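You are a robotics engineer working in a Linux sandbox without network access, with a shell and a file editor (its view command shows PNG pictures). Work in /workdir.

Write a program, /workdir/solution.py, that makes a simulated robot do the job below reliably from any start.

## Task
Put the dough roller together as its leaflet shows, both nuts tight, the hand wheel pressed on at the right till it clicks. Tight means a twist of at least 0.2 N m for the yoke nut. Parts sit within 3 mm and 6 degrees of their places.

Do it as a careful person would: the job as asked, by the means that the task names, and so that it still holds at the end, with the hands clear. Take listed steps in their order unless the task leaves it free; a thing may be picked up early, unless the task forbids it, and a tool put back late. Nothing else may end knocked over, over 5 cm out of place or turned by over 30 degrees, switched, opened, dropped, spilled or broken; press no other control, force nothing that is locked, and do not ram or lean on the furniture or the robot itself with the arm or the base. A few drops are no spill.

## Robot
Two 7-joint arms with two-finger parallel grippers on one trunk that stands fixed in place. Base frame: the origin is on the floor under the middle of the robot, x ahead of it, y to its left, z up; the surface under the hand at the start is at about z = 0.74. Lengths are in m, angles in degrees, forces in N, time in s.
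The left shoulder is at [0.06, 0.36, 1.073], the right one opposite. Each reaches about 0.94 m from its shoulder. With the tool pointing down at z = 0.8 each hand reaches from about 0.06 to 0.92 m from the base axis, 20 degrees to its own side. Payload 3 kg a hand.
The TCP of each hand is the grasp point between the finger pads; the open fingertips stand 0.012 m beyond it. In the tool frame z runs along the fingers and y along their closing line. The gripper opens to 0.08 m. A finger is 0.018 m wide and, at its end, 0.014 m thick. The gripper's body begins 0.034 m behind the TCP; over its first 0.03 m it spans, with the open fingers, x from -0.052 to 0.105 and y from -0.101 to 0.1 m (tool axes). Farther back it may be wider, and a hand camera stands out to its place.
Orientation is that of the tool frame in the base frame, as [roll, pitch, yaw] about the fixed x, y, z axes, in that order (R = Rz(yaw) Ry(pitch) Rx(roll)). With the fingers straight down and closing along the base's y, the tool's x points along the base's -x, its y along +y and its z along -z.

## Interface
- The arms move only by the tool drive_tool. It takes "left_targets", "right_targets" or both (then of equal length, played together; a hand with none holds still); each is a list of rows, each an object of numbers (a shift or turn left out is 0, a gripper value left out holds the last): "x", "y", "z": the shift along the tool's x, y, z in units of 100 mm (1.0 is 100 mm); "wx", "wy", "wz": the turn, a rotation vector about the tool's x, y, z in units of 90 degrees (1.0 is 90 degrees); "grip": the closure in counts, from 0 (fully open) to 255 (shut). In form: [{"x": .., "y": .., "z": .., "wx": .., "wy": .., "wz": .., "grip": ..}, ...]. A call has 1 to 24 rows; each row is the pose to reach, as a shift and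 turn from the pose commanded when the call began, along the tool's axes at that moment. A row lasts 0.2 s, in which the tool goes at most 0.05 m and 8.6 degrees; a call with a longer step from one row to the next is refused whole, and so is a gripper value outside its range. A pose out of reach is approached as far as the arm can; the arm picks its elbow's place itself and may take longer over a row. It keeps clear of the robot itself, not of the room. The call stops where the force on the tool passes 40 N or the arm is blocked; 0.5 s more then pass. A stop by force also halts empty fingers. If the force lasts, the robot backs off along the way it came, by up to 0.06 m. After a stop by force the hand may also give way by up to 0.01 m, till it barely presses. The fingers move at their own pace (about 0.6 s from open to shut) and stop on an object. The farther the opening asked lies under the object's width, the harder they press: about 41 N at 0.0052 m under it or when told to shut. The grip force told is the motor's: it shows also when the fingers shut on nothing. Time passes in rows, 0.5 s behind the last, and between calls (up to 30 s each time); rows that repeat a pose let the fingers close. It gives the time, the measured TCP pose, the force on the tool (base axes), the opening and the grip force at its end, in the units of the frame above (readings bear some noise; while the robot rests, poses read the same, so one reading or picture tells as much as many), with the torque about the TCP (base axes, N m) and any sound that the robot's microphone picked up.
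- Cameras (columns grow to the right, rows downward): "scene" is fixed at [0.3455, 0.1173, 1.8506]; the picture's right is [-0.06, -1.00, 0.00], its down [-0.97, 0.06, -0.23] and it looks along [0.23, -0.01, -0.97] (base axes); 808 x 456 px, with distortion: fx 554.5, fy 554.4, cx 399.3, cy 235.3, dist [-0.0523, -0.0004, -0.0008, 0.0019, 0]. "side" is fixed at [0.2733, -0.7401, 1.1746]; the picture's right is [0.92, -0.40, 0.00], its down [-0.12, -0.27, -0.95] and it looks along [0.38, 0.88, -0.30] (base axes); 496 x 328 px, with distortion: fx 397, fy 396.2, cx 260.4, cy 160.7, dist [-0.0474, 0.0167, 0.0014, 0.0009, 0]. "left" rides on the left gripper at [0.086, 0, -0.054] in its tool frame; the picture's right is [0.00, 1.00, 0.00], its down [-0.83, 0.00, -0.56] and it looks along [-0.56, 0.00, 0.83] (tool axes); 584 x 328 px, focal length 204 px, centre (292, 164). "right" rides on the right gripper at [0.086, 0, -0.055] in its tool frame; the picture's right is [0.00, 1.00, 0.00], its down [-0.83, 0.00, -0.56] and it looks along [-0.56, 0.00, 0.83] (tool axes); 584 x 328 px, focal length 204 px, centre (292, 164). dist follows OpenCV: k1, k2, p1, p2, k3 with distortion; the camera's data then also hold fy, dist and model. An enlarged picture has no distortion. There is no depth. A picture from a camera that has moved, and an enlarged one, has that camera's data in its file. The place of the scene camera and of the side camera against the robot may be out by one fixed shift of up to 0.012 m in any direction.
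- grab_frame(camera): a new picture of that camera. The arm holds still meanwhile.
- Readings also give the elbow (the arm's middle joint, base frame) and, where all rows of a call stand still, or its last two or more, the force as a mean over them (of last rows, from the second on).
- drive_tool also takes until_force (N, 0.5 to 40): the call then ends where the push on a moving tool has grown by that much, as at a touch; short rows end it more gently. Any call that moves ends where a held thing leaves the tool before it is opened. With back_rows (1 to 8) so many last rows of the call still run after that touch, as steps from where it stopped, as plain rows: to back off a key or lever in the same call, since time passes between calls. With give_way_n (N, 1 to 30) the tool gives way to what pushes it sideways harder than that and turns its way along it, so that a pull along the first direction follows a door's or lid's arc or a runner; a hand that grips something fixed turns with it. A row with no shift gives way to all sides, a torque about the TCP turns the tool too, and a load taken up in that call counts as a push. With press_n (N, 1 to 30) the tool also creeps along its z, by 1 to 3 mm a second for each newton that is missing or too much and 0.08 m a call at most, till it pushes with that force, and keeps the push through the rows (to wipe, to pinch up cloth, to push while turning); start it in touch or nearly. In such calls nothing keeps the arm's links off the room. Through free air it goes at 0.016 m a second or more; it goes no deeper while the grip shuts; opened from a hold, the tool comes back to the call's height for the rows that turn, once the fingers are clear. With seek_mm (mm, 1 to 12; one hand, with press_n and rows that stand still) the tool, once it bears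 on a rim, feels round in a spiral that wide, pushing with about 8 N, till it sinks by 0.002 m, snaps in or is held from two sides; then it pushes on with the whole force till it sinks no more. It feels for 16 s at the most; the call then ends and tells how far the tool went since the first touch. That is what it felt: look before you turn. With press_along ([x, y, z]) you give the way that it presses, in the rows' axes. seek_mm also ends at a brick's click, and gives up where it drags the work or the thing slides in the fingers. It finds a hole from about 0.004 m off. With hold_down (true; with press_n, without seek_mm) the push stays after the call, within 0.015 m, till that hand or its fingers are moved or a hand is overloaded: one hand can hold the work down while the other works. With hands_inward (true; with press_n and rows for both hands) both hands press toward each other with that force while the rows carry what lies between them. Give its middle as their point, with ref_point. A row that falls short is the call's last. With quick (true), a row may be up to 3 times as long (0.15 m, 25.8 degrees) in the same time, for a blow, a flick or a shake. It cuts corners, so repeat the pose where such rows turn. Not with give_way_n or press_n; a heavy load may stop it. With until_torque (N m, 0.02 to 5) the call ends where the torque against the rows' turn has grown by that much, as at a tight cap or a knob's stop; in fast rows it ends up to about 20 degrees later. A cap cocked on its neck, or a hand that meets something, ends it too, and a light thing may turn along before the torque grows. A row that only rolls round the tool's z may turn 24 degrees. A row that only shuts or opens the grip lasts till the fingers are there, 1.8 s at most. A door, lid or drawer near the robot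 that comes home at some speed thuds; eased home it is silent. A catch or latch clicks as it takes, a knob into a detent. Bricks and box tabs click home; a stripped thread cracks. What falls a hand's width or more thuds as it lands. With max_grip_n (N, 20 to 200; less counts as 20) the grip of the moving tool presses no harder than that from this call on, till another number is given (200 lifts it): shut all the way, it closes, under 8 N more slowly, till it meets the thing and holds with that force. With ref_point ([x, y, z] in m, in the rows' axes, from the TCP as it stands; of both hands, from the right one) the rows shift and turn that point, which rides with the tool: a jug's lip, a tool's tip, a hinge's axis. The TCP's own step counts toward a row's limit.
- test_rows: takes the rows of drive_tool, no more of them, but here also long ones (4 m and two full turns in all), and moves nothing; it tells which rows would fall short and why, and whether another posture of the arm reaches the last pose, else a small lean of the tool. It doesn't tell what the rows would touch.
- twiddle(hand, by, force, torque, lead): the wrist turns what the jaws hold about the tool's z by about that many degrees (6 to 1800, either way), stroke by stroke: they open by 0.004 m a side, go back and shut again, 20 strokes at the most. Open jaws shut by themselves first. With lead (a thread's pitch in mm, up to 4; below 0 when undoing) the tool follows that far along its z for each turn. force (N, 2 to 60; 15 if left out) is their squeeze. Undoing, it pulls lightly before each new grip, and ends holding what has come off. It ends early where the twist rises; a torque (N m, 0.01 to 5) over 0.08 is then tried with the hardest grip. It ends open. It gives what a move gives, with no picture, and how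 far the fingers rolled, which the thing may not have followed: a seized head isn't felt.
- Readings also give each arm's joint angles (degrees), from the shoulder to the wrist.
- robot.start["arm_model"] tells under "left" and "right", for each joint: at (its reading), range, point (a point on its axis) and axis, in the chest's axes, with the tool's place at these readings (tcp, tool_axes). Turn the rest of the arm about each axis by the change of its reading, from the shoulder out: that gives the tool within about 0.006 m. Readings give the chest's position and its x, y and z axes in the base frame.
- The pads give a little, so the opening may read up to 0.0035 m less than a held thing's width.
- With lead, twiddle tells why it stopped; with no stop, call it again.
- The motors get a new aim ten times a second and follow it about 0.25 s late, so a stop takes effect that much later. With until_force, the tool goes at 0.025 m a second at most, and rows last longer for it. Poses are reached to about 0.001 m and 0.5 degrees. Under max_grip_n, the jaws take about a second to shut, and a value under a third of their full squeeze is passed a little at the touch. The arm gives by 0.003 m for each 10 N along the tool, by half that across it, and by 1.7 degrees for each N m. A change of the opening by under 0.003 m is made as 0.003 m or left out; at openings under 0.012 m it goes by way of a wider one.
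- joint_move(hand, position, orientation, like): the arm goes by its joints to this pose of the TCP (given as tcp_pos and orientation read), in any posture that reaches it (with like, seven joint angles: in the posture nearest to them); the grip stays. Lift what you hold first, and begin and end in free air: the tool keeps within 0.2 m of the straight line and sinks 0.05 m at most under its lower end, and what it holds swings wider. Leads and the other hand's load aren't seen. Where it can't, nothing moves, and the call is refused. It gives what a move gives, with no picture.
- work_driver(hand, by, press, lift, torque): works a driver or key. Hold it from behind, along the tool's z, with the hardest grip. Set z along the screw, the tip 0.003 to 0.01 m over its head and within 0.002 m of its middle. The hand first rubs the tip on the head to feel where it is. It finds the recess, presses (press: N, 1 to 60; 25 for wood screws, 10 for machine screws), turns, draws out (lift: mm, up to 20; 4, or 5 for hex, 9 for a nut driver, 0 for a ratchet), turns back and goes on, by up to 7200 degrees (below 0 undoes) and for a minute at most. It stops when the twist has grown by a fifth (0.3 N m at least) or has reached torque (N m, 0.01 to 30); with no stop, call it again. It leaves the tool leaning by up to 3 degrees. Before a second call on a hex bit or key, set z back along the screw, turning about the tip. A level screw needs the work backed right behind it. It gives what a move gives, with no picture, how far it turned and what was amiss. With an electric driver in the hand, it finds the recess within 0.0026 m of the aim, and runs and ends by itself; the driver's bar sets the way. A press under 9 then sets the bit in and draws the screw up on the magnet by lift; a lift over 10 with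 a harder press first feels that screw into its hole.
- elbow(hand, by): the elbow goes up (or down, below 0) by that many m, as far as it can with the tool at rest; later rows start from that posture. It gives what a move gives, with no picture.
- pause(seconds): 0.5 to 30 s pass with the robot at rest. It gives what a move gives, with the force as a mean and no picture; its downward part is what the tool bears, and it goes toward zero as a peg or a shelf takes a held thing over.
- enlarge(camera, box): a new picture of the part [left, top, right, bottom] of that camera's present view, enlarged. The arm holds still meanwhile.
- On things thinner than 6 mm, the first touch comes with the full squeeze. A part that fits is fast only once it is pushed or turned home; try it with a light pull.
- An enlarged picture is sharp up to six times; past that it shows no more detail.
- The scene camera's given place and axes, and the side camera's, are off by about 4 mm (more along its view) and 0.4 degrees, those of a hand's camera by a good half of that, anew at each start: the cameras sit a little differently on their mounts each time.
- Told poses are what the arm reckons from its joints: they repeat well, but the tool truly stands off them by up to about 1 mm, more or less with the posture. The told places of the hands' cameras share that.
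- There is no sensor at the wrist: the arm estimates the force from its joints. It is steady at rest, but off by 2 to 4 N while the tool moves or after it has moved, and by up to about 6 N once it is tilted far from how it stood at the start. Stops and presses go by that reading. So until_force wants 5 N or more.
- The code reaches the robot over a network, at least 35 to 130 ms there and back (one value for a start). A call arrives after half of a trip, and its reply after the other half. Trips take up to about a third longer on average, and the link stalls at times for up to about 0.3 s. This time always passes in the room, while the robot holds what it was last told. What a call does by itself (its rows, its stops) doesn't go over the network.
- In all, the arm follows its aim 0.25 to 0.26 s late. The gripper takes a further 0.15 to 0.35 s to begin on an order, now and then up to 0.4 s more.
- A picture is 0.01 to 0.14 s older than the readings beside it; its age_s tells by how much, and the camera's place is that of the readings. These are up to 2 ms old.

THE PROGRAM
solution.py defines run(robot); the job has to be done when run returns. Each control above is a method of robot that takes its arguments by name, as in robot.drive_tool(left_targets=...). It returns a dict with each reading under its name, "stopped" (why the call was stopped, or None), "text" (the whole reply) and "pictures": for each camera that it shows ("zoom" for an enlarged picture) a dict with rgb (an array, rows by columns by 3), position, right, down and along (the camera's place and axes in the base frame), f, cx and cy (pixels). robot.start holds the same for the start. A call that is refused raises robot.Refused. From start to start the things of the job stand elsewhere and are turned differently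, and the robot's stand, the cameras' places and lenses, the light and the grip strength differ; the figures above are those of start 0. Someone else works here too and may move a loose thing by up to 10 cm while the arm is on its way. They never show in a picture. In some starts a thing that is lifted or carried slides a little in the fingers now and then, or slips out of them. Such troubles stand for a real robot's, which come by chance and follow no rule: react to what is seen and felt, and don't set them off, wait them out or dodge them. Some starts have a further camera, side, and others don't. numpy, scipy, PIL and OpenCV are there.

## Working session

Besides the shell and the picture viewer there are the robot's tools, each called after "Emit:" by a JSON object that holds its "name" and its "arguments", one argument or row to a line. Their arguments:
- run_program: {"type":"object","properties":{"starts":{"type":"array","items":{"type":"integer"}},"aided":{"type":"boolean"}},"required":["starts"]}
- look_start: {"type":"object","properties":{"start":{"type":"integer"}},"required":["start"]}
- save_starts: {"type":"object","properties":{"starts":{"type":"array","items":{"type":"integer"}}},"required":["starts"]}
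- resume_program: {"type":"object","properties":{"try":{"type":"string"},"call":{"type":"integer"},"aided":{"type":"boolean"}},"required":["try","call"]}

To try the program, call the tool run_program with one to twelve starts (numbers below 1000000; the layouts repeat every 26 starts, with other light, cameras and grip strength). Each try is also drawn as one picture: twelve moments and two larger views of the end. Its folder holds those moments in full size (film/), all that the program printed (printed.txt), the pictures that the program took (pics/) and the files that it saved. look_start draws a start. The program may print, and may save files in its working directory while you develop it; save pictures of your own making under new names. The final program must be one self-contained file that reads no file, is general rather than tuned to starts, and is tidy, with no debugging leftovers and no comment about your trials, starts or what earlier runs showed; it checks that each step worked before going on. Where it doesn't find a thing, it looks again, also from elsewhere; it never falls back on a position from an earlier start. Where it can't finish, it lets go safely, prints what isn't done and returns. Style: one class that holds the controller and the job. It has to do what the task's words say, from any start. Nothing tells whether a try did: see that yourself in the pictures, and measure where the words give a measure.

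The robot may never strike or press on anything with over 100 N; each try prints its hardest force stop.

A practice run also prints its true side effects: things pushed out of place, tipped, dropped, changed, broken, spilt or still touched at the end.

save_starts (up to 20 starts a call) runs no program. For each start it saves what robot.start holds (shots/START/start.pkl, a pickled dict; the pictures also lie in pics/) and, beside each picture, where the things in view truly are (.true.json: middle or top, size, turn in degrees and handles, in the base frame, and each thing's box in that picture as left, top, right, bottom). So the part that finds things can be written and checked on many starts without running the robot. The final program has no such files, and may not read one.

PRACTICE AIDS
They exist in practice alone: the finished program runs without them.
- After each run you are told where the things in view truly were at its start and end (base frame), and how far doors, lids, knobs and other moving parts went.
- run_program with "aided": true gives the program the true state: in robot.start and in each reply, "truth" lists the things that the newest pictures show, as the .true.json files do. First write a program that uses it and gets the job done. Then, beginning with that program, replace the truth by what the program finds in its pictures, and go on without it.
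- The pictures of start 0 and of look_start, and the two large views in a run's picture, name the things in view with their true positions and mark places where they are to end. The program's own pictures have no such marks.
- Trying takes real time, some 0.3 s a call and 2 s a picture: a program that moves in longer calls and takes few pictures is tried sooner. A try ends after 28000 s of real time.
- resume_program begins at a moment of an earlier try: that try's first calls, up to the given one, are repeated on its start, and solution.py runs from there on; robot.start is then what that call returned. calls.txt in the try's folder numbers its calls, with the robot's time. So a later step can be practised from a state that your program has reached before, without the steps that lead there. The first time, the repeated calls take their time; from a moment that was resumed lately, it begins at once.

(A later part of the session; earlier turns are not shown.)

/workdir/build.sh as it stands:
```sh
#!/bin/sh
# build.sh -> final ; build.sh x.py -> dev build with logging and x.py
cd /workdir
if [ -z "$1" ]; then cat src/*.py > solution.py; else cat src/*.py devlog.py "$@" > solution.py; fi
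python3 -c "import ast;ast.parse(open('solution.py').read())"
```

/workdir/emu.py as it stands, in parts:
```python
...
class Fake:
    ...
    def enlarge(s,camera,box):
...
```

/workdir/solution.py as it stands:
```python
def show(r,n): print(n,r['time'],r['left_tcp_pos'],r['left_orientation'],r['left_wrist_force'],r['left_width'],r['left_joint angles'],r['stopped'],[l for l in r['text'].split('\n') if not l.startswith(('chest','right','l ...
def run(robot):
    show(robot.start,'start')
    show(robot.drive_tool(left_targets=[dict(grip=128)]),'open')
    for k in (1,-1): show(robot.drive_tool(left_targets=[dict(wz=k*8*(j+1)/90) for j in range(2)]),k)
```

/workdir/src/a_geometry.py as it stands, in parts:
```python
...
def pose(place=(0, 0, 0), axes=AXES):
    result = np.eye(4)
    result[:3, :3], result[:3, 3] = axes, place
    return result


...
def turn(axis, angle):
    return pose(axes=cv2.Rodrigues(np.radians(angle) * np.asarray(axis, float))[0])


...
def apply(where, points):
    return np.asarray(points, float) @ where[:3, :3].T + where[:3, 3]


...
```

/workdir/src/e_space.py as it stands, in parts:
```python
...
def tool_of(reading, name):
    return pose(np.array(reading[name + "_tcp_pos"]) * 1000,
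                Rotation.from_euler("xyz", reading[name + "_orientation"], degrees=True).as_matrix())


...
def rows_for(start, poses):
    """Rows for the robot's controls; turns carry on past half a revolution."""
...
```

Emit:
{"name": "resume_program", "arguments": {
  "try": "044_start57",
  "call": 420
}}

```text
start 57: the program ran to its end; ended at 610 s after 3 calls; force stops 0; side effects: none; picture: runs/052_start57/film.png
truly, at the start (base frame, m): roller frame middle [0.475, 0.42, 0.818], turned -90.0 degrees; drive roller middle [0.565, 0.686, 0.772], turned 0.0 degrees; pressure roller middle [0.495, 0.695, 0.772], turned 0.0 degrees; bronze bearing middle [0.587, 0.535, 0.763], turned 109.0 degrees; blue spacer middle [0.282, 0.516, 0.77], turned -55.0 degrees; roller yoke middle [0.336, 0.452, 0.758], turned 164.0 degrees; dough chute middle [0.343, 0.661, 0.759], turned 99.0 degrees; bronze bearing middle [0.439, 0.69, 0.763], turned -88.0 degrees; blue spacer middle [0.351, 0.333, 0.77], turned 152.0 degrees; roller yoke middle [0.378, 0.05, 0.758], turned -142.0 degrees; dough chute middle [0.327, 0.171, 0.759], turned -102.0 degrees; yoke nut middle [0.44, 0.281, 0.759], turned -11.0 degrees; yoke nut middle [0.458, 0.188, 0.759], turned 59.0 degrees; hand wheel middle [0.546, 0.074, 0.792], turned 180.0 degrees; dough roller board middle [0.445, 0.42, 0.755], turned -90.0 degrees; dough roller leaflet middle [0.723, 0.432, 0.873], turned -90.0 degrees
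truly, at the end (base frame, m): roller frame middle [0.476, 0.421, 0.818], turned -90.0 degrees; drive roller middle [0.475, 0.411, 0.818], turned 0.0 degrees; pressure roller middle [0.475, 0.42, 0.855], turned 0.0 degrees; bronze bearing middle [0.475, 0.345, 0.808], turned 90.0 degrees; blue spacer middle [0.476, 0.496, 0.837], turned -91.0 degrees; roller yoke middle [0.477, 0.495, 0.869], turned 89.0 degrees; dough chute middle [0.343, 0.661, 0.759], turned 99.0 degrees; bronze bearing middle [0.476, 0.496, 0.808], turned -90.0 degrees; blue spacer middle [0.475, 0.345, 0.837], turned -90.0 degrees; roller yoke middle [0.476, 0.345, 0.869], turned 89.0 degrees; dough chute middle [0.327, 0.171, 0.759], turned -102.0 degrees; yoke nut middle [0.495, 0.346, 0.888], turned -62.0 degrees; yoke nut middle [0.496, 0.496, 0.882], turned -5.0 degrees; hand wheel middle [0.546, 0.073, 0.792], turned 180.0 degrees; dough roller board middle [0.445, 0.42, 0.755], turned -90.0 degrees; dough roller leaflet middle [0.723, 0.432, 0.873], turned -90.0 degrees
start 606.8 [0.4928, 0.341, 0.898] [-179.9, -24.4, 69.6] [1.5, 0.9, 0.9] 0.0262 [7.6, -1.1, -1.1, 150.4, -46.5, 33.6, -64.0] stopped in row 5 (left hand): the force on the tool changed by as much as was asked; the commanded pose now lies on the row's line, as far along as the tool got []
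open 607.8 [0.4928, 0.341, 0.898] [-179.9, -24.4, 69.6] [1.3, 1.1, 1.1] 0.0401 [7.6, -1.1, -1.1, 150.3, -46.5, 33.6, -64.0] None []
1 608.8 [0.4928, 0.3412, 0.8979] [-173.0, -23.4, 52.3] [0.8, 1.0, 0.1] 0.0401 [7.7, -1.1, -1.3, 150.4, -46.6, 33.4, -79.7] None []
-1 609.8 [0.4928, 0.341, 0.898] [179.8, -24.4, 70.0] [-0.2, 0.3, 0.6] 0.0401 [7.5, -1.2, -1.1, 150.4, -46.6, 33.4, -63.6] None []
```

```bash
cd /workdir && grep -n "> insert" runs/043_start20/log.txt | tail -6; awk '/> start_thread/{c++} c==1' runs/043_start20/log.txt | head -60 | cut -c1-170; grep -B12 -m1 "> start_thread" runs/043_start20/log.txt | cut -c1-200
```

```text
396:> insert #350 t432
434:> insert #375 t461
559:> insert #480 t690
683:> insert #586 t922
721:> insert #612 t956
759:> insert #637 t990
 > start_thread #385 t471
    . 386  (493.8 446.3 896.4 | 179.9 1.0 109.9) F [-2.4, 0.1, 5.6] T [-0.08, 0.06, 0.05] w 26.2  [ -1   0 -10 148   2  31 -83]
    . 387  (493.8 444.7 895.1 | 179.9 1.2 -121.6) F [-2.8, 3.3, 2.9] T [-0.14, -0.04, -0.41] w 26.5  [ -1   0 -10 149  -2  30  49]
    . 388  (494.4 445.5 894.6 | 180.0 1.2 46.8) F [-2.7, -3.2, 0.6] T [-0.19, -0.07, 0.16] w 26.4 0.4 [  -3    1   -8  148    2   32 -146]
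    . 389  (494.4 445.5 894.6 | 180.0 1.2 47.0) F [1.8, 1.1, -9.6] T [-0.2, -0.11, 0.13] w 26.4  [  -3    1   -8  148    2   32 -146]
> screw #389 t486
   . 390  (494.4 445.4 894.6 | 180.0 1.2 47.1) F [-0.8, 1.2, -3.2] T [-0.2, -0.03, 0.14] w 26.4  [  -3    1   -8  148    2   32 -145]
   . 391  (494.6 445.3 895.9 | 180.0 1.2 47.1) F [-1.4, 1.1, -0.1] T [-0.17, -0.12, 0.19] w 39.4  [  -3    1   -8  148    2   33 -145]
   . 392  (493.4 443.1 895.0 | 179.9 0.9 -166.7) F [-0.5, 0.5, -0.4] T [-0.04, -0.01, 0.12] w 39.4  [ -2   0  -9 149   0  30   3]
   . 393  (494.5 442.5 894.9 | 179.9 1.0 -117.8) F [-0.3, 1.8, -0.3] T [-0.15, 0.0, 0.15] w 39.4  [ -2   0  -8 149  -2  30  53]
   . 394  (493.2 443.4 894.9 | 179.9 1.0 -118.2) F [-3.6, 2.6, 0.3] T [-0.09, -0.07, 0.17] w 26.6  [ -2   0  -9 149  -2  30  52]
   . 395  (495.4 446.7 894.4 | 180.0 0.8 49.9) F [2.0, 6.0, -1.4] T [0.03, -0.21, 0.29] w 26.6 0.35 [  -4    1   -8  148    1   32 -142]
   . 396  (495.4 446.7 894.3 | 180.0 0.8 49.8) F [-2.2, 0.9, -1.3] T [0.01, -0.21, 0.29] w 26.6  [  -4    1   -8  148    1   32 -142]
   . 397  (495.5 446.7 894.4 | 180.0 0.8 49.8) F [-2.1, 0.4, -1.3] T [-0.01, -0.19, 0.27] w 39.6  [  -4    1   -8  148    1   32 -142]
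   . 398  (495.7 444.6 895.0 | -179.9 1.1 -118.1) F [-0.5, 1.0, -0.5] T [-0.16, -0.03, 0.11] w 39.6  [ -2   1  -8 149  -1  30  52]
   . 399  (494.3 445.2 894.5 | 179.8 1.0 -118.1) F [-5.1, 2.5, 1.2] T [-0.07, 0.01, 0.14] w 26.1  [ -2   0  -8 149  -2  30  52]
   . 400  (494.3 445.3 894.0 | 180.0 1.1 49.6) F [-5.3, -2.7, -0.6] T [-0.03, 0.0, 0.21] w 26.1 0.35 [  -4    1   -7  148    2   32 -143]
   . 401  (494.3 445.3 894.0 | 180.0 1.0 49.7) F [-0.6, 0.0, -0.6] T [-0.05, 0.07, 0.15] w 26.1  [  -4    1   -7  148    2   32 -143]
   . 402  (494.4 445.3 894.1 | 180.0 1.0 49.7) F [0.0, 0.4, -0.6] T [-0.05, 0.07, 0.18] w 40.1  [  -4    1   -7  148    2   32 -143]
   . 403  (494.7 443.2 894.0 | 179.8 1.2 -118.1) F [-0.4, 1.1, -0.8] T [-0.01, 0.03, 0.13] w 40.1  [ -3   0  -8 149  -2  30  53]
   . 404  (493.8 443.7 893.9 | 179.6 1.1 -118.1) F [-2.7, 2.2, 0.1] T [0.06, 0.2, 0.12] w 26.7  [ -3   0  -8 149  -2  30  53]
   . 405  (495.4 446.5 893.2 | 180.0 0.8 50.0) F [4.3, 5.5, -1.0] T [-0.08, 0.09, 0.18] w 26.7 0.35 [  -5    1   -6  148    1   32 -142]
   . 406  (495.4 446.5 893.2 | 180.0 0.9 49.8) F [-1.2, 0.7, -0.9] T [-0.09, 0.09, 0.18] w 26.7  [  -5    1   -6  148    1   32 -143]
   . 407  (495.5 446.5 893.3 | 180.0 0.9 49.8) F [-1.1, 0.8, -1.0] T [-0.12, 0.06, 0.17] w 39.7  [  -5    1   -6  148    1   32 -143]
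   . 408  (495.5 444.3 894.0 | -180.0 1.1 -117.9) F [-0.5, 1.4, -0.1] T [-0.33, 0.09, 0.19] w 39.7  [ -3   1  -8 149  -2  30  53]
   . 409  (494.2 444.8 893.5 | 179.9 1.0 -117.9) F [-2.8, 2.6, 0.8] T [-0.24, 0.24, 0.24] w 26.3  [ -3   1  -8 149  -2  30  53]
   . 410  (494.7 445.5 893.2 | 179.9 1.0 49.7) F [-3.8, -0.1, -0.4] T [-0.13, 0.04, 0.13] w 26.4 0.35 [  -5    1   -6  148    2   32 -143]
   . 411  (494.7 445.5 893.2 | 179.9 0.9 49.8) F [-1.7, 0.7, -0.4] T [-0.12, 0.07, 0.1] w 26.4  [  -5    1   -6  148    1   32 -143]
   . 412  (494.8 445.5 893.2 | 179.9 0.9 49.9) F [-1.0, 0.9, -0.4] T [-0.14, 0.06, 0.13] w 39.4  [  -5    1   -6  148    1   32 -143]
   . 413  (495.0 442.9 892.9 | 179.9 1.2 -118.0) F [-1.3, 0.1, -1.4] T [-0.08, -0.04, 0.08] w 39.4  [ -4   1  -7 149  -2  30  53]
   . 414  (493.7 443.8 892.3 | 179.8 1.1 -118.1) F [-3.8, 1.6, -0.5] T [-0.04, 0.11, 0.09] w 26.4  [ -4   1  -7 149  -2  30  53]
   . 415  (495.7 446.4 892.0 | 180.0 0.8 50.0) F [1.0, 5.4, -0.7] T [-0.3, 0.04, 0.09] w 26.2 0.35 [  -6    1   -6  148    1   32 -142]
   . 416  (495.7 446.4 892.0 | 180.0 0.9 49.9) F [-1.9, 4.4, -0.8] T [-0.28, 0.03, 0.09] w 26.2  [  -6    1   -6  148    1   32 -142]
   . 417  (495.6 446.4 893.3 | 180.0 0.9 49.9) F [-0.5, 1.9, -1.3] T [-0.31, 0.07, 0.06] w 40.1  [  -6    1   -6  148    1   32 -142]
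   . 418  (496.3 443.9 892.9 | -180.0 1.1 -118.0) F [-0.8, 0.1, -1.1] T [-0.05, -0.12, 0.2] w 40.1  [ -4   1  -7 148  -1  30  52]
   . 419  (494.8 445.0 892.4 | 179.8 1.0 -117.9) F [-4.0, 2.5, -0.3] T [-0.03, 0.07, 0.27] w 26.7  [ -4   1  -7 149  -2  30  52]
   . 420  (495.2 445.6 891.8 | 179.8 1.0 49.6) F [-3.6, -1.5, -0.4] T [-0.05, -0.06, 0.14] w 26.7 0.35 [  -6    1   -5  148    2   32 -143]
   . 421  (495.2 445.6 891.8 | 179.8 0.9 49.7) F [-3.2, 2.3, -0.4] T [-0.03, 0.0, 0.13] w 26.7  [  -6    1   -5  148    2   32 -143]
   . 422  (495.7 444.8 892.2 | 179.8 0.9 49.7) F [-1.3, 0.8, -0.9] T [-0.11, -0.05, 0.12] w 39.7  [  -6    1   -5  148    2   32 -143]
   . 423  (495.3 443.0 892.4 | 179.7 1.2 -118.0) F [0.1, 2.2, -0.2] T [-0.24, 0.16, 0.23] w 39.7  [ -4   1  -7 149  -2  30  53]
   . 424  (494.0 443.9 891.9 | 179.5 1.2 -118.0) F [-2.5, 3.8, 0.3] T [-0.11, 0.3, 0.23] w 26.2  [ -4   1  -7 149  -2  30  53]
   . 425  (495.9 446.6 891.4 | 180.0 0.9 49.9) F [0.5, 4.6, -0.2] T [-0.09, -0.18, 0.15] w 26.2 0.35 [  -6    2   -5  148    1   32 -142]
   . 426  (495.9 446.6 891.4 | 180.0 0.9 49.9) F [-3.4, 3.5, 0.7] T [-0.1, -0.18, 0.14] w 26.2  [  -6    2   -5  148    1   32 -143]
   . 427  (496.5 445.5 891.3 | 180.0 0.9 49.9) F [-1.7, 1.3, -0.5] T [-0.17, -0.12, 0.14] w 40.1  [  -6    2   -5  148    1   32 -142]
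   . 428  (496.5 443.9 891.8 | 179.9 1.2 -118.2) F [-1.1, 1.0, -1.9] T [-0.2, 0.06, 0.16] w 40.1  [ -4   1  -7 148  -2  30  53]
   . 429  (494.9 444.8 891.2 | 179.6 1.1 -118.1) F [-4.5, 2.7, -1.1] T [-0.06, 0.32, 0.14] w 26.5  [ -4   1  -7 148  -2  30  53]
   . 430  (495.7 445.9 890.6 | -179.8 1.3 49.9) F [-3.8, -0.2, -0.3] T [-0.16, -0.1, 0.12] w 26.5 0.35 [  -7    2   -4  147    2   32 -143]
   . 431  (495.7 445.9 890.6 | -179.8 1.3 50.0) F [-2.9, 3.5, -0.4] T [-0.14, 0.0, 0.09] w 26.5  [  -7    2   -4  147    2   32 -142]
   . 432  (496.1 445.6 891.1 | 180.0 0.8 50.0) F [-1.9, 1.5, 0.0] T [-0.25, -0.1, 0.11] w 39.5  [  -7    2   -4  148    1   32 -142]
   . 433  (496.6 443.2 891.5 | 179.9 1.0 -118.2) F [-1.5, 1.2, -0.4] T [-0.19, -0.12, 0.11] w 39.5  [ -4   1  -7 148  -2  30  52]
   . 434  (494.6 443.9 890.9 | 179.7 1.0 -118.0) F [-5.4, 3.0, 0.3] T [-0.1, 0.0, 0.13] w 26.7  [ -4   1  -7 149  -2  30  53]
   . 435  (496.2 446.6 890.5 | -179.8 0.8 50.1) F [1.7, 4.9, 0.4] T [-0.19, 0.02, 0.15] w 26.7 0.35 [  -7    2   -4  148    1   32 -142]
   . 436  (496.2 446.6 890.5 | -179.8 0.8 49.9) F [-1.2, 3.6, 0.4] T [-0.18, -0.03, 0.15] w 26.7  [  -7    2   -4  147    1   32 -142]
   . 437  (496.7 445.7 890.5 | -179.8 0.9 49.9) F [-0.8, 1.0, -0.1] T [-0.26, 0.05, 0.16] w 39.7  [  -7    2   -4  147    1   32 -142]
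   . 438  (496.6 443.7 891.1 | 179.8 1.2 -117.9) F [-0.9, -0.1, 0.8] T [-0.05, -0.02, 0.18] w 39.7  [ -4   1  -7 148  -2  30  53]
   . 439  (495.0 444.7 890.7 | 179.6 1.1 -117.9) F [-3.5, 2.0, 1.5] T [0.06, 0.18, 0.18] w 26.1  [ -4   1  -7 149  -2  30  53]
   . 440  (496.1 446.0 890.3 | 180.0 1.0 49.7) F [-3.7, -0.4, 1.1] T [-0.14, -0.23, 0.0] w 26.1 0.35 [  -7    2   -4  148    1   32 -143]
   . 441  (496.1 446.0 890.3 | 180.0 1.0 49.7) F [-3.3, 3.1, 1.6] T [-0.13, -0.16, -0.04] w 26.1  [  -7    2   -4  148    1   32 -143]
   . 442  (496.6 445.2 890.0 | 180.0 1.0 49.7) F [-1.6, 1.2, 0.7] T [-0.24, -0.13, 0.01] w 40.1  [  -7    2   -4  148    1   32 -143]
   . 443  (496.7 443.6 890.6 | 179.9 1.3 -118.1) F [-1.7, 0.4, -0.4] T [-0.15, -0.12, 0.12] w 40.1  [ -4   1  -7 148  -2  30  53]
 < sight True cpu 1.1
   . 381 9 (494.2 446.2 905.1 | 179.9 0.6 110.0) F [0.4, 0.7, -0.4] T [-0.23, 0.13, 0.1] w 26.2 
   feel left 0.7 [ 0.61 -0.26  0.08] wrist err [-0.  1.  0.] [-1.  1.  1.] bend 33 str 356 Q left [-1.3, -1.1, -10.1, 148.3, 0.8, 32.5, -82.0]
 > sight #381 t468
    fit194 p382 nut 0.38/34 (495.1 445.7 897.3 | -0.1 0.4 -90.0) d [ 0.12  0.37  0.29 -0.04  0.15  0.  ] n1
    fit195 p382 nut 0.39/35 (495.1 445.5 897.2 | -0.0 0.4 -90.0) d [0.27 0.42 0.21 0.   0.13 0.  ] n36
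    fit196 p382 frame 0.60/292 (475.2 370.9 751.8 | -0.1 0.1 -90.1) d [-0.15  0.2  -0.11 -0.   -0.05  0.01] n1
    fit197 p382 frame 0.60/292 (475.2 370.9 751.8 | -0.1 0.1 -90.1) d [-0.15  0.2  -0.11 -0.   -0.05  0.01] n1
 < sight True cpu 1.1
   ! 385 drive_tool left stopped in row 5 (left hand): the force on the tool changed by as much as was asked; the commanded pose now li 
   . 385 9 (493.8 446.3 896.4 | 179.9 1.0 109.9) F [-0.2, 0.1, -0.2] T [-0.06, 0.02, 0.05] w 26.2 
   feel left 4.7 [ 0.26 -0.05 -4.69] wrist err [-0.  0. -0.] [-0.  0. -0.] bend 31 str 355 Q left [-1.3, 0.2, -10.1, 148.6, 2.0, 31.0, -83.2]
 > start_thread #385 t471
```

```bash
cd /workdir && cat > probe.py <<'E'
def show(r,n): print(n,r['time'],r['left_tcp_pos'],r['left_orientation'],r['left_wrist_force'],r['left_torque'],r['left_width'],r['left_joint angles'],r['stopped'],[l for l in r['text'].split('\n') if not l.startswith(('chest','right','left','time','stop','hard'))])
def run(robot):
    show(robot.start,'start')
    robot.enlarge(camera='left',box=[146,82,438,246])
E
cp probe.py solution.py; ls runs | tail -3
```

```text
050_start41
051_start41
052_start57
```

Emit:
{"name": "resume_program", "arguments": {
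  "try": "044_start57",
  "call": 422
}}

```text
start 57: the program ran to its end; ended at 613 s after 1 calls; force stops 0; side effects: sheeter nut0 is still touched; picture: runs/053_start57/film.png
truly, at the start (base frame, m): roller frame middle [0.475, 0.42, 0.818], turned -90.0 degrees; drive roller middle [0.565, 0.686, 0.772], turned 0.0 degrees; pressure roller middle [0.495, 0.695, 0.772], turned 0.0 degrees; bronze bearing middle [0.587, 0.535, 0.763], turned 109.0 degrees; blue spacer middle [0.282, 0.516, 0.77], turned -55.0 degrees; roller yoke middle [0.336, 0.452, 0.758], turned 164.0 degrees; dough chute middle [0.343, 0.661, 0.759], turned 99.0 degrees; bronze bearing middle [0.439, 0.69, 0.763], turned -88.0 degrees; blue spacer middle [0.351, 0.333, 0.77], turned 152.0 degrees; roller yoke middle [0.378, 0.05, 0.758], turned -142.0 degrees; dough chute middle [0.327, 0.171, 0.759], turned -102.0 degrees; yoke nut middle [0.44, 0.281, 0.759], turned -11.0 degrees; yoke nut middle [0.458, 0.188, 0.759], turned 59.0 degrees; hand wheel middle [0.546, 0.074, 0.792], turned 180.0 degrees; dough roller board middle [0.445, 0.42, 0.755], turned -90.0 degrees; dough roller leaflet middle [0.723, 0.432, 0.873], turned -90.0 degrees
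truly, at the end (base frame, m): roller frame middle [0.469, 0.416, 0.818], turned -95.0 degrees; drive roller middle [0.467, 0.406, 0.818], turned -5.0 degrees; pressure roller middle [0.468, 0.416, 0.855], turned -5.0 degrees; bronze bearing middle [0.462, 0.341, 0.808], turned 85.0 degrees; blue spacer middle [0.475, 0.49, 0.837], turned -96.0 degrees; roller yoke middle [0.476, 0.49, 0.869], turned 84.0 degrees; dough chute middle [0.343, 0.661, 0.759], turned 99.0 degrees; bronze bearing middle [0.475, 0.491, 0.808], turned -95.0 degrees; blue spacer middle [0.462, 0.341, 0.837], turned -95.0 degrees; roller yoke middle [0.462, 0.341, 0.869], turned 85.0 degrees; dough chute middle [0.327, 0.171, 0.759], turned -102.0 degrees; yoke nut middle [0.481, 0.339, 0.888], turned -78.0 degrees; yoke nut middle [0.495, 0.489, 0.882], turned -10.0 degrees; hand wheel middle [0.546, 0.073, 0.792], turned 180.0 degrees; dough roller board middle [0.445, 0.42, 0.755], turned -90.0 degrees; dough roller leaflet middle [0.723, 0.432, 0.873], turned -90.0 degrees
start 612.9 [0.5057, 0.3483, 0.897] [179.8, -23.8, -154.9] [1.3, 0.4, -0.6] [0.02, 0.22, 0.11] 0.0 [3.7, 10.3, -5.5, 131.1, 11.4, 61.3, 15.7] stopped in row 22 (left hand): the held thing left the tool; the commanded pose is now the measured one []
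```

```bash
cd /workdir && ./build.sh && cat src/f3_plan.py && for f in runs/0[34]*/log.txt; do grep -A4 "> start_thread" $f | grep "^ *\. " | awk -v f=$f '{p=$8; if (p>8||p<-8) print f, $0}' | cut -c1-150 | head -3; done | head -50
```

```text
    # -- planning
    # A move is an arm, a part, a grasp with its opening, and the part's goal: a seat, or else a spot on the board.

    def pick_costs(self, grasps, where, ground):
        """For each arm the cost of each grasp on a part lying so, and the openings to come with."""
        tools = where @ grasps.tools
        strains = np.array([strain(arm, tools, ground) for arm in self.arms])
        costs, openings = np.full(len(tools), np.inf), np.zeros(len(tools))
        for index in np.flatnonzero(np.isfinite(strains).any(0)):
            width = grasps.widths[index]
            for room, penalty in ((16, 0), (10, 0.5), (6, 1.5)):
                if costs[index] > penalty:
                    cost = penalty + crowding(ground, hand_way(tools[index], width, room))[0]
                    costs[index], openings[index] = min((costs[index], openings[index]), (cost, width + room))
        return strains + costs + grasps.costs, openings

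    def placings(self, what, grasps, targets, costs, ground):
        """The ways to bring a part to a target, the easiest first; `costs` are by arm and grasp.

        A target holds poses of the part that differ only in place and heading, with their costs.
        """
        table = [np.empty((0, 5))]
        for number, target in enumerate(targets):
            above_board = lowest(target.poses[0] @ grasps.tools) > self.board[2, 3] + 1
            suited = above_board & (grasps.fits | (target.seat is None))
            for side, arm in enumerate(self.arms):
                usable = np.flatnonzero(np.isfinite(costs[side]) & suited)
                usable = usable[np.argsort(costs[side, usable])[:max(40, 60000 // len(target.poses))]]
                total = (target.costs[:, None] + costs[side, usable]
                         + strain(arm, target.poses[:, None] @ grasps.tools[usable], ground))
                spots, columns = np.nonzero(np.isfinite(total))
                labels = np.tile((number, side), (len(spots), 1))
                table.append(np.c_[total[spots, columns], labels, spots, usable[columns]])
        table = np.vstack(table)

        def surcharge(row):
            """The cost of a tight fit for the hand, and of a glancing view of the seat."""
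            number, side, spot, index = table[row, 1:].astype(int)
            target, grasp, width = targets[number], grasps.tools[index], grasps.widths[index]
            arm, goal, seating = self.arms[side], target.poses[spot], target.seat is not None
            run_up = (0, 12, 24) if seating and what is WHEEL else (0,)
            points = np.vstack([hand_way(goal @ shift(x) @ grasp, width, RELEASE) for x in run_up])
            cost, lift = crowding(ground, points, what.fall * seating)
            if np.isfinite(cost) and not arm.holds and touches(what.shape, apply(grasp, hand_points(width + 4)), 1.0):
                cost = np.inf
            glancing = excess((goal @ grasp @ arm.mount)[2, 2], -0.7) * 12 * seating
            return cost + glancing, Record(arm=arm, grasps=grasps, index=index, grasp=grasp, width=width,
                                           lift=lift, goal=goal, seat=target.seat)

        for cost, _, move in ranked(table[:, 0], surcharge):
            move.cost = cost
            yield move

    def moves(self, item, grasps, targets, ground, count):
        """Some different ways to take a part from where it lies to a target, the easiest first."""
        costs, openings = self.pick_costs(grasps, item.where, ground)
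        moves = list(islice(varied(self.placings(item.kind, grasps, targets, costs, ground)), count))
        for move in moves:
            move.item, move.opening = item, openings[move.index]
        return moves

    def seat_targets(self, what):
        """The free seats for a kind of part, with every turn in which it fits there."""
        taken = [item.seat[:3, 3] for item in self.parts if item.kind is what and item.seat is not None]
        return [Record(poses=np.array([self.frame @ seat @ alike]), costs=np.zeros(1), seat=seat @ alike)
                for seat in what.seats if all(norm(seat[:3, 3] - place) > 10 for place in taken)
                for alike in what.alike]

    def board_targets(self, what, rest, ground, avoid=0, berth=0):
        """Free spots on the board, `berth` away from `avoid`, at a cost for how the part goes on from there."""
        spots = apply(self.board, [(x, y, 0) for x in range(-340, 341, 40) for y in range(-135, 136, 30)])
        spots, yaws = [spot for spot in spots if norm(spot - avoid) > berth], range(0, 360, 30)
        disc = np.vstack([arc((0, 0, 0), 2, share, spacing=0.1)[:, :3] for share in np.linspace(0.1, 1, 10)])
        clutter = [excess(-30, clearances(ground, spot + disc * 110)[-1]).mean() / 10 for spot in spots]
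        places = np.array([pose(spot) @ turn(Z, yaw) for spot, yaw in product(spots, yaws)])
        flat = resting(what.shape, rest, (0, 0), 0)
        footprint = apply(flat, skin([what.shape.bounds + [[-8], [8]]], 9)) * (1, 1, 0)
        free = np.array([abs(clearances(ground, apply(place, footprint))).max() < 2 for place in places])
        if not free.any():
            return []
        lying = places[free] @ flat
        seatings = self.placings(what, what.grasps, self.seat_targets(what), np.tile(what.grasps.costs, (2, 1)), ground)
        easiest = {(move.arm.name, move.index): move for move in reversed(list(islice(seatings, 150)))}
        onward = [15 + misturn(what, rest) / 6 + norm(lying[:, :3, 3] - self.frame[:3, 3], axis=1) / 200]
        onward += [move.cost + strain(move.arm, lying @ move.grasp, ground)
                   for move in easiest.values() if lowest(flat @ move.grasp) > 1]
        costs = np.min(onward, axis=0) + np.repeat(clutter, len(yaws))[free]
        return [Record(poses=places[free] @ resting(what.shape, tilt @ rest, (0, 0), 0), costs=costs + cost, seat=None)
                for tilt, cost in what.tilts]

    def parking_targets(self, ground):
        """Where the wheel stands still: in its cradle, or with the handle's weight against the frame's base."""
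        places = [self.board @ pose(RACKS[WHEEL.name]) @ half for half in ANY_HALF_TURN]
        for yaw, flip in product(range(0, 360, 90), (SAME, turn(Y, 180))):
            length, depth = BASE_CORNER[1::-1] if yaw % 180 else BASE_CORNER[:2]
            places.append(self.frame @ turn(Z, yaw) @ shift(0, -depth - 31.5, 40) @ flip @ shift(length - 15))
        places = [place for place in places if abs(apply(inv(self.board), place[:3, 3])[1]) < 140]
        return [Record(poses=np.array([place @ turn(X, angle)]), costs=np.array([move.cost]), seat=None)
                for place in places
                for move in self.moves(part(WHEEL, place), WHEEL.grasps, self.seat_targets(WHEEL), ground, 1)
                for angle in (0, -15, 15)]

    def drag_targets(self, item, without):
        """Places along a roller's axis to which the way is free."""
        ground = height_map(self.board[:3, 3], self.board[2, 3], self.bodies(item, *without))
        points = np.vstack([arc((x, 0, 0), 0, 19 if abs(x) < 66 else 7, spacing=4)[:, :3] for x in range(-92, 113, 4)])
        points = points[points[:, 2] > -14]
        poses = [item.where @ shift(x) for way in (-1, 1) for x in takewhile(
            lambda x: headroom(ground, apply(item.where @ shift(x), points))[1] > 0, way * np.arange(15, 76, 15))]
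        return [Record(poses=np.array([where]), costs=np.zeros(1), seat=None) for where in poses]

    def relay_targets(self, what, rests, ground):
        """Where a part can be laid down in between; worked out once for each height map."""
        targets = []
        for rest in [SAME] if what is WHEEL else rests:
            key = what.name, rest.tobytes()
            if key not in ground.targets:
                ground.targets[key] = (self.parking_targets(ground) if what is WHEEL
                                       else self.board_targets(what, rest, ground))
            targets += ground.targets[key]
        return targets

    def effort(self, item, ground):
        """How hard it is to get a part to its seat in one move or in two, else how far off it lies."""
        what = item.kind
        for move in self.moves(item, what.grasps, self.seat_targets(what), ground, 1):
            return move.cost
        targets = self.relay_targets(what, better_rests(item) or what.rests[:1], ground)
        for move in self.moves(item, what.grasps, targets, ground, 1):
            return 25 + move.cost
        return 25 + min(norm(item.where[:3, 3] - arm.shoulder) for arm in self.arms) / 3

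    def shifts(self, item, without, ground):
        """Yield lists of moves: turning a part up, laying it elsewhere, and at last dragging or taking it anyhow."""
        what, same = item.kind, [rest_of(item.kind, item.where)]
        for rests in filter(None, (better_rests(item), same)):
            yield self.moves(item, what.grasps, self.relay_targets(what, rests, ground), ground, 6)
        if what.spin is X:
            grasps = drag_grasps(what)
            yield [move for target in self.drag_targets(item, without)
                   for move in self.moves(item, grasps, [target], ground, 2)]
        else:
            yield self.moves(item, rough_grasps(what, item.where), self.relay_targets(what, same, ground), ground, 6)

    def relay_moves(self, item, without=()):
        """Yield moves that leave a part better placed, the surer kinds of move first."""
        what, ground = item.kind, self.ground(item, *without)
        effort = self.effort(item, ground)
        for moves in self.shifts(item, without, ground):
            for move in moves:
                move.onward = self.effort(part(what, settled(what, move.goal, self.board[2, 3])), ground)
            moves = [move for move in moves if move.onward < effort - 3]
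            yield from sorted(moves, key=lambda move: move.cost + move.onward / 2)

    def seat_moves(self, item, without=()):
        return self.moves(item, item.kind.grasps, self.seat_targets(item.kind), self.ground(item, *without), 8)

    def clearing_moves(self, item):
        """Yield moves that take a loose neighbour away where that frees a part."""
        place = item.where[:3, 3]
        others = [other for other in self.loose() if other is not item and other.kind is not WHEEL]
        others = sorted(others, key=lambda other: norm(other.where[:3, 3] - place) - other.kind.shape.radius)[:4]
        for group in chain(combinations(others, 1), combinations(others[:3], 2)):
            if any(map(self.workable, chain(self.seat_moves(item, group), self.relay_moves(item, group)))):
                other, ground = group[0], self.ground(group[0])
                berth = max(170, norm(other.where[:3, 3] - place) + 50)
                targets = self.board_targets(other.kind, rest_of(other.kind, other.where), ground, place, berth)
                for grasps in (other.kind.grasps, rough_grasps(other.kind, other.where)):
                    yield from self.moves(other, grasps, targets, ground, 3)

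    def shunned(self, arm, tool):
        """Whether the arm has already failed at much the same pose."""
        return any(other is arm and np.less(gap(tool, failed), (6, 12)).all() for other, failed in self.setbacks)

    def workable(self, move):
        """Ask the robot whether the arm really gets to the part and on to its goal."""
        arm = move.arm
        pick, place = move.item.where @ move.grasp, shift(z=move.lift) @ move.goal @ move.grasp
        if self.shunned(arm, pick) or self.shunned(arm, place):
            return False
        self.make_way(arm)
        ground, points = self.ground(), hand_points(move.opening)
        there = route(arm, arm.aim, backed_off(pick, HOVER), ground, points)
        onward = route(arm, pick, shift(z=50) @ place, ground, points) if move.grasps.lifts else [pick]
        return self.in_reach(arm, [*thinned(there, 10), pick, *thinned(onward, 12), place])

    def plan(self, items):
        """The next move for one of the parts: to its seat if that is easy, else by way of the board."""
        direct = sorted(chain(*map(self.seat_moves, items)), key=lambda move: move.cost)
        easy = [move for move in direct if move.cost < 12 or move.item.kind is WHEEL]
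        moves = chain(easy, *map(self.relay_moves, items), direct[len(easy):], *map(self.clearing_moves, items))
        return next(filter(self.workable, moves), None)

    def plan_held(self, move, attempt):
        """A new goal for a part in the hand: a seat once more, then the board, or else where it came from."""
        arm, item, what, ground = move.arm, move.item, move.item.kind, self.ground()
        if attempt or move.seat is None:
            self.setbacks.append((arm, shift(z=move.lift) @ move.goal @ move.grasp))
        grasps = grasp_set([(arm.grasp, arm.width + 0.7, 0, True)])
        costs = np.array([[0 if other is arm else np.inf] for other in self.arms])
        again = move.seat is not None and attempt < (3 if what is WHEEL else 1)
        seats, spots = self.seat_targets(what) if again else [], self.relay_targets(what, what.rests, ground)
        for spot in spots:
            spot.poses = shift(z=2) @ spot.poses
        moves = chain(*(islice(self.placings(what, grasps, targets, costs, ground), 300) for targets in (seats, spots)))
        changes = next((new for new in moves if not self.shunned(arm, shift(z=new.lift) @ new.goal @ new.grasp)),
                       Record(goal=item.where, seat=None))
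        return Record(**{**vars(move), **vars(changes)})

runs/030_start6/log.txt     . 321  (338.8 394.2 896.2 | -179.9 -11.9 -175.0) F [-1.4, 0.2, 7.3] T [-0.01, 0.18, 0.15] w 26.5  [  1 -21  -9 169  -5  44
runs/030_start6/log.txt     . 322  (337.9 396.3 894.8 | -179.8 -12.0 -118.6) F [-0.3, -0.6, 3.7] T [-0.04, -0.06, -0.09] w 26.5  [ -6 -24  -6 172  11 
runs/030_start6/log.txt     . 323  (338.8 391.9 894.5 | -179.8 -12.0 134.3) F [0.7, 0.3, 3.5] T [-0.11, 0.24, -0.02] w 26.5 0.4 [  5 -23 -10 171 -20  
runs/031_start29/log.txt     . 525  (687.7 -269.1 895.3 | 180.0 -11.5 -6.8) F [-3.6, -1.4, 4.0] T [0.2, -0.11, -0.03] w 26.3  [   5   24    4  117   -
runs/031_start29/log.txt     . 526  (688.0 -268.3 895.0 | 179.8 -11.9 -36.9) F [-1.2, -0.7, 3.7] T [0.12, -0.1, -0.17] w 26.2  [  14   25   -5  115  -
runs/031_start29/log.txt     . 527  (690.2 -270.7 894.6 | -179.9 -12.0 131.0) F [2.9, -4.1, 0.1] T [0.24, 0.24, -0.1] w 26.0 0.4 [ 31  35 -29 100  30 
runs/031_start31/log.txt     . 455  (496.2 350.8 897.1 | 179.9 -23.8 -110.2) F [-2.8, 0.3, 9.1] T [0.12, 0.09, 0.17] w 26.0  [  1   4  -6 141  29  49 
runs/031_start31/log.txt     . 456  (494.4 351.5 896.2 | 180.0 -24.0 -86.3) F [0.3, 2.3, 3.9] T [0.13, 0.13, -0.15] w 26.5  [  1   1  -6 147  40  39  
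runs/031_start31/log.txt     . 457  (493.7 341.0 895.8 | 179.9 -23.9 82.3) F [1.6, 3.5, 0.6] T [0.12, 0.17, 0.11] w 26.5 0.4 [  6   1   2 148 -40  39 
runs/031_start32/log.txt     . 1080  (338.8 394.4 896.5 | -179.8 -12.3 -174.3) F [-2.6, -1.0, 6.7] T [0.09, -0.02, 0.04] w 26.6  [ -3 -21  -4 169  -2 
runs/031_start32/log.txt     . 1081  (337.8 396.9 894.9 | 179.8 -12.7 -117.9) F [-3.7, 2.7, 2.7] T [0.04, -0.02, -0.25] w 26.9  [ -9 -23  -2 172  14  
runs/031_start32/log.txt     . 1082  (338.4 392.2 894.4 | -179.8 -12.4 134.4) F [-4.5, -2.4, 0.5] T [-0.01, -0.2, 0.0] w 26.6 0.4 [  2 -23  -6 171 -17
runs/031_start35/log.txt     . 564  (733.7 36.6 895.9 | 179.9 11.8 124.5) F [-2.6, 1.7, 8.2] T [0.12, 0.2, 0.08] w 26.6  [ 24  42   1  86   8  42 -36]
runs/031_start35/log.txt     . 565  (733.6 35.1 894.5 | -179.9 12.0 -157.6) F [0.4, -0.4, 6.5] T [0.08, 0.28, 0.09] w 26.3  [ 45  45 -22  84   9  46  
runs/031_start35/log.txt     . 566  (735.4 35.7 893.8 | 179.9 11.5 10.7) F [-1.8, 0.4, 4.4] T [-0.02, 0.0, 0.28] w 26.3 0.4 [  12   58   22   56  -12 
runs/043_start19/log.txt     . 699  (397.5 385.4 897.5 | 180.0 -12.2 -101.1) F [-0.7, 0.6, 3.6] T [0.19, 0.23, -0.14] w 26.2  [ -1 -14  -7 164  17  36
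runs/043_start19/log.txt     . 700  (397.5 384.6 897.3 | -179.8 -11.9 -89.6) F [-0.4, 1.3, 4.1] T [-0.08, -0.04, -0.6] w 26.4  [ -2 -15  -6 166  20  3
runs/043_start19/log.txt     . 701  (397.3 383.2 896.8 | -179.9 -11.8 79.2) F [-6.5, 6.3, 5.2] T [-0.03, -0.06, 0.0] w 26.2 0.4 [  9 -16 -13 167 -32  
runs/043_start20/log.txt     . 491  (495.8 298.0 896.3 | -179.9 -12.0 -110.2) F [-2.8, 0.9, 9.9] T [-0.13, 0.14, 0.12] w 26.3  [  4   1   2 146  19  3
runs/043_start20/log.txt     . 492  (496.2 297.8 896.3 | -179.8 -12.0 -122.1) F [-3.7, 1.1, 9.8] T [-0.18, -0.01, 0.16] w 26.3  [  3   2   2 145  17  
runs/043_start20/log.txt     . 493  (493.3 293.9 895.7 | 179.9 -12.4 46.0) F [-1.1, 3.6, 6.8] T [-0.23, 0.26, 0.2] w 26.2 0.4 [   3   -1    6  153  -2
```

```bash
cd /workdir && cat src/b_shapes.py | sed -n 1,125p | cut -c1-160; sed -n 175,241p src/b_shapes.py; cat > probe.py <<'E'
def run(robot):
    r=robot.start; T=tool_of(r,'left'); A=T
    def show(r,n):
        t=tool_of(r,'left'); print(n,apply(t,(0,0,11.2)).round(1),r['left_orientation'],r['left_wrist_force'],r['left_torque'],r['left_width'],r['left_joint angles'],r['stopped'])
    show(r,'start'); c=apply(T,(0,0,11.2))
    for k in range(8):
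        steps=[pose(c)@turn(Z,19*k+19*(j+1)/3)@pose(-c)@T for j in range(3)]
        r=robot.drive_tool(left_targets=rows_for(A,steps)); A=steps[-1]; show(r,k)
        if r['stopped']: break
E
cat src/*.py probe.py > solution.py
```

```text
# --------------------------------------------------------------------------------------- shapes
# A shape has edges (rows of point and direction), boxes (two corners) and rods (start, axis,
# radius, length). Boxes and rods hide edges and stand in the hand's way.

def line(start, end, spacing=1.5):
    """A straight edge."""
    start, end = np.array(start, float), np.array(end, float)
    length = norm(end - start)
    count = max(2, round(length / spacing))
    along = 0.7 + (length - 1.4) * (np.arange(count) + 0.5) / count
    direction = (end - start) / length
    return np.c_[start + along[:, None] * direction, np.tile(direction, (count, 1))]


def arc(centre, axis, radius, first=0, last=360, spacing=1.5):
    """A round edge about the axis with this number."""
    count = max(6, round(np.radians(last - first) * radius / spacing))
    angle = np.radians(first + (np.arange(count) + 0.5) / count * (last - first))[:, None]
    u, v = AXES[(axis + 1) % 3], AXES[(axis + 2) % 3]
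    return np.c_[centre + radius * (np.cos(angle) * u + np.sin(angle) * v),
                 np.cos(angle) * v - np.sin(angle) * u]


def corners(box):
    return np.array(list(product(*zip(*box))), float)


def outline(box, spacing=1.5):
    points = corners(box)
    return np.vstack([line(points[i], points[i | bit], spacing)
                      for i in range(8) for bit in (1, 2, 4) if not i & bit])


def shape(edges=(), boxes=(), rods=(), outlined=None):
    """The first `outlined` rods (all if None) also show their silhouettes."""
    boxes = np.sort(np.array(boxes, float).reshape(-1, 2, 3), axis=1)
    rods = [(np.array(start, float), *rest) for start, *rest in rods]
    ends = [corners(box) for box in boxes]
    for start, axis, radius, length in rods:
        across = radius * (1 - AXES[axis])
        ends.append(np.array([start - across, start + across + length * AXES[axis]]))
    ends = np.vstack(ends)
    bounds = np.array([ends.min(0), ends.max(0)])
    return Record(edges=np.vstack([np.empty((0, 6)), *edges]), boxes=boxes, rods=rods,
                  outlined=rods[:outlined], bounds=bounds, radius=norm(ends, axis=1).max())


SIGNS = list(product((-1, 1), repeat=2))
# The kit's dimensions; _Z is a height over the frame's underside, _H a part's own height.
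SLOT_X, SLOT_Z = 75.0, 44.7
PIN_Y, PILLAR_Z, PIN_Z, STUD_Z = 19.2, 110.6, 122.0, 132.0
POST_X, POST_Y, POST_Z, POST_PIN_Z = 52.0, 48.0, 77.7, 89.0
BEARING_H, SPACER_H, YOKE_H, NUT_H, CHUTE_H = 22.0, 36.6, 12.0, 14.0, 14.0
STUB_START, STUB_END, HUB_X, RIM_X = 90.0, 108.0, -11.8, 7.5
BOARD_SIZE = np.array([760.0, 340.0, 12.0])
BASE_CORNER = np.array([94.6, 74.4, 14.0])


def frame_shape():
    """Origin under the base; the studs are at the back (+y) and the wheel goes to the right (+x)."""
    boxes = [[(*-BASE_CORNER[:2], 1.5), BASE_CORNER]]
    edges, rods = [outline(boxes[0], 4)], []
    for i, j in SIGNS:
        pillar = [(i * 69, j * 12.5, 14), (i * 81, j * 26, PILLAR_Z)]
        post = [(i * 46.2, j * 32.2, 14), (i * 57.7, j * 63.7, POST_Z)]
        boxes += [pillar, post, [(i * 69, 0, 14), (i * 81, j * 12.5, SLOT_Z)]]
        upright = outline(pillar, 2.5)
        edges += [upright[(abs(upright[:, 1]) > 13) | (upright[:, 2] > SLOT_Z)], outline(post, 2.5),
                  line((i * (SLOT_X + 6 * j), -12.5, SLOT_Z), (i * (SLOT_X + 6 * j), 12.5, SLOT_Z))]
        for foot, top in (((i * SLOT_X, j * PIN_Y, PILLAR_Z), STUD_Z if j > 0 else PIN_Z),
                          ((i * POST_X, j * POST_Y, POST_Z), POST_PIN_Z)):
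            rods.append((foot, 2, 3.0, top - foot[2] - 1))
            edges.append(arc((*foot[:2], top), 2, 2.0))
    return shape(edges, boxes, rods)


def block_shape(height, grooved):
    """An H-shaped block that slides between two pillars, with grooves in the given end faces."""
    top, groove = height / 2, 6.2
    floor = -top + groove * (-1 in grooved)
    boxes, edges = [[(-6.9, -11.7, floor), (6.9, 11.7, top - groove)]], []
    for i, j in SIGNS:
        boxes += [[(i * 6.9, j * groove, -top), (i * 11.85, j * 16.9, top)],
                  [(0, j * groove, -top), (i * 6.9, j * 11.7, top)],
                  [(i * 6.9, 0, floor), (i * 11.85, j * groove, top - groove)]]
        path = [(0, 11.7), (6.9, 11.7), (6.9, 16.9), (11.85, 16.9)]
        edges += [line((i * x, j * y, -top), (i * x, j * y, top)) for x, y in path[1:]]
        for end in (-1, 1):
            rim = path + ([(11.85, groove), (0, groove)] if end in grooved else [(11.85, 0)])
            points = [(i * x, j * y, end * top) for x, y in rim]
            edges += [line(a, b) for a, b in zip(points, points[1:])]
    for i, end in product((-1, 1), grooved):
        edges.append(arc((i * 11.85, 0, end * (top + 0.3)), 0, groove + 0.1, 95 + 90 * end, 265 + 90 * end))
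    return shape(edges, boxes)


def roller_shape(stub):
    """Axis along x; the drive roller's stub for the wheel is at +x."""
    rods = [((-61, 0, 0), 0, 18.0, 122), ((-89.5, 0, 0), 0, 6.0, 28.5), ((61, 0, 0), 0, 6.0, 28.5)]
    edges = [arc((i * x, 0, 0), 0, radius) for i in (-1, 1) for x, radius in ((60.7, 18), (62, 16.7), (89.7, 5.7))]
    if stub:
        rods.append(((89.5, 0, 0), 0, 4.9, STUB_END - STUB_START))
        edges.append(arc((STUB_END - 0.5, 0, 0), 0, 4.7))
    return shape(edges, rods=rods)


def yoke_shape():
    box = [(-9.7, -30, -YOKE_H / 2), (9.7, 30, YOKE_H / 2)]
    holes = [arc((0, j * PIN_Y, k * YOKE_H / 2), 2, 3.65, spacing=0.8) for j, k in SIGNS]
    return shape([outline(box), *holes], [box])


def nut_shape():
    edges = [arc((0, 0, k * z), 2, radius, spacing=spacing) for k in (-1, 1)
             for z, radius, spacing in ((7, 13.25, 1.2), (7, 4.1, 0.8), (6, 14.0, 2.0))]
    return shape(edges, rods=[((0, 0, -6), 2, 14.0, 12), ((0, 0, -7), 2, 13.2, NUT_H)], outlined=1)


def chute_shape():
    """A thin plate between two blocks with holes."""
    low, plate = -CHUTE_H / 2, 2.8 - CHUTE_H / 2
    boxes, edges = [[(-45.1, -27.9, low), (45.1, 27.9, plate)]], []
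    for i in (-1, 1):
        boxes.append([(i * 45.1, -27.9, low), (i * 59, 27.9, -low)])
        edges += [outline(boxes[-1], 2), line((i * 45.1, -27.9, plate), (i * 45.1, 27.9, plate), 2),
    paths = [((8.75, 9.5, -5.5), (8.75, 9.5, 7)), ((-8, 7.8, -6.5), (8, 7.8, -6.5)), ((8.75, 1, 9.3), (8.75, 9, 9.3)),
             ((8.75, 1, -5.7), (8.75, 9, -5.7)), ((-8.75, 1, -5.7), (-8.75, 8, -5.7))]
    return shape([line(*(path + Y * width / 2) * (1, j, 1), 0.4) for path in paths for j in (-1, 1)], HOUSING.boxes)


# The gripper's body, the block on its back, its camera with the bracket, and the wrist.
PALM = shape(boxes=[[(-21, -101, -60), (21, 101, -35)], [(-29, -101, -150), (29, 101, -60)],
                    [(-51, -22, -86), (-27, 22, -45)], [(-38, -22, -50), (-21, 22, -41)],
                    [(76, -13, -84), (101, 13, -49)], [(101, -13, -84), (111, 13, -57)],
                    [(28, -6, -104), (80, 6, -68)], [(-46, -46, -210), (46, 46, -105)]])
HOUSING = shape(boxes=PALM.boxes[:2])


def solids(body, where):
    """The corners of boxes that together fill a body."""
    boxes = list(body.boxes)
    for start, axis, radius, length in body.rods:
        for angle in np.radians((15, 35, 55, 75)):
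            half = radius * 1.06 * (np.cos(angle) * AXES[axis - 1] + np.sin(angle) * AXES[axis - 2])
            boxes.append([start - half, start + half + length * AXES[axis]])
    return apply(where, np.array(boxes)[:, list(product((0, 1), repeat=3)), (0, 1, 2)])


def hidden(body, points, eye):
    """Which points the body hides from the eye, all in the body's own frame."""
    rays = eye - points + 1e-9
    low = (body.boxes[:, 0, None] + 0.15 - points) / rays
    high = (body.boxes[:, 1, None] - 0.15 - points) / rays
    enter, leave = np.minimum(low, high).max(2), np.maximum(low, high).min(2)
    result = ((enter < leave) & (leave > 0) & (enter < 1)).any(0)
    for start, axis, radius, length in body.rods:
        offset, across = points - start, 1 - AXES[axis]
        a, b = rays ** 2 @ across, (offset * rays) @ across
        spread = b * b - a * (offset ** 2 @ across - (radius - 0.15) ** 2)
        root = np.sqrt(np.maximum(spread, 0))
        ends = (np.array([[0.15], [length - 0.15]]) - offset[:, axis]) / rays[:, axis]
        enter, leave = np.maximum((-b - root) / a, ends.min(0)), np.minimum((root - b) / a, ends.max(0))
        result |= (enter < leave) & (leave > 0) & (enter < 1)
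    return result


def touches(body, points, margin):
    """Whether any of the points, in the body's own frame, lies in it or this close to it."""
    points = points[((points > body.bounds[0] - margin) & (points < body.bounds[1] + margin)).all(1)]
    hits = [((points > low - margin) & (points < high + margin)).all(1) for low, high in body.boxes]
    for start, axis, radius, length in body.rods:
        offset = points - start
        hits.append((offset ** 2 @ (1 - AXES[axis]) < (radius + margin) ** 2)
                    & (abs(offset[:, axis] - length / 2) < length / 2 + margin))
    return np.any(hits)


def seen_edges(body, eye):
    """The edges and silhouettes that show from the eye, in the body's own frame."""
    edges = [body.edges]
    for start, axis, radius, length in body.outlined:
        toward = (eye - start) * (1 - AXES[axis])
        distance = max(norm(toward), radius)
        toward, ratio = toward / distance, radius / distance
        aside = np.cross(AXES[axis], toward) * np.sqrt(1 - ratio ** 2)
        for side in (-1, 1):
            foot = start + radius * (ratio * toward + side * aside)
            edges.append(line(foot, foot + length * AXES[axis], 1.5 + length / 100))
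    edges = np.vstack(edges)
    return edges[~hidden(body, edges[:, :3], eye)]
```

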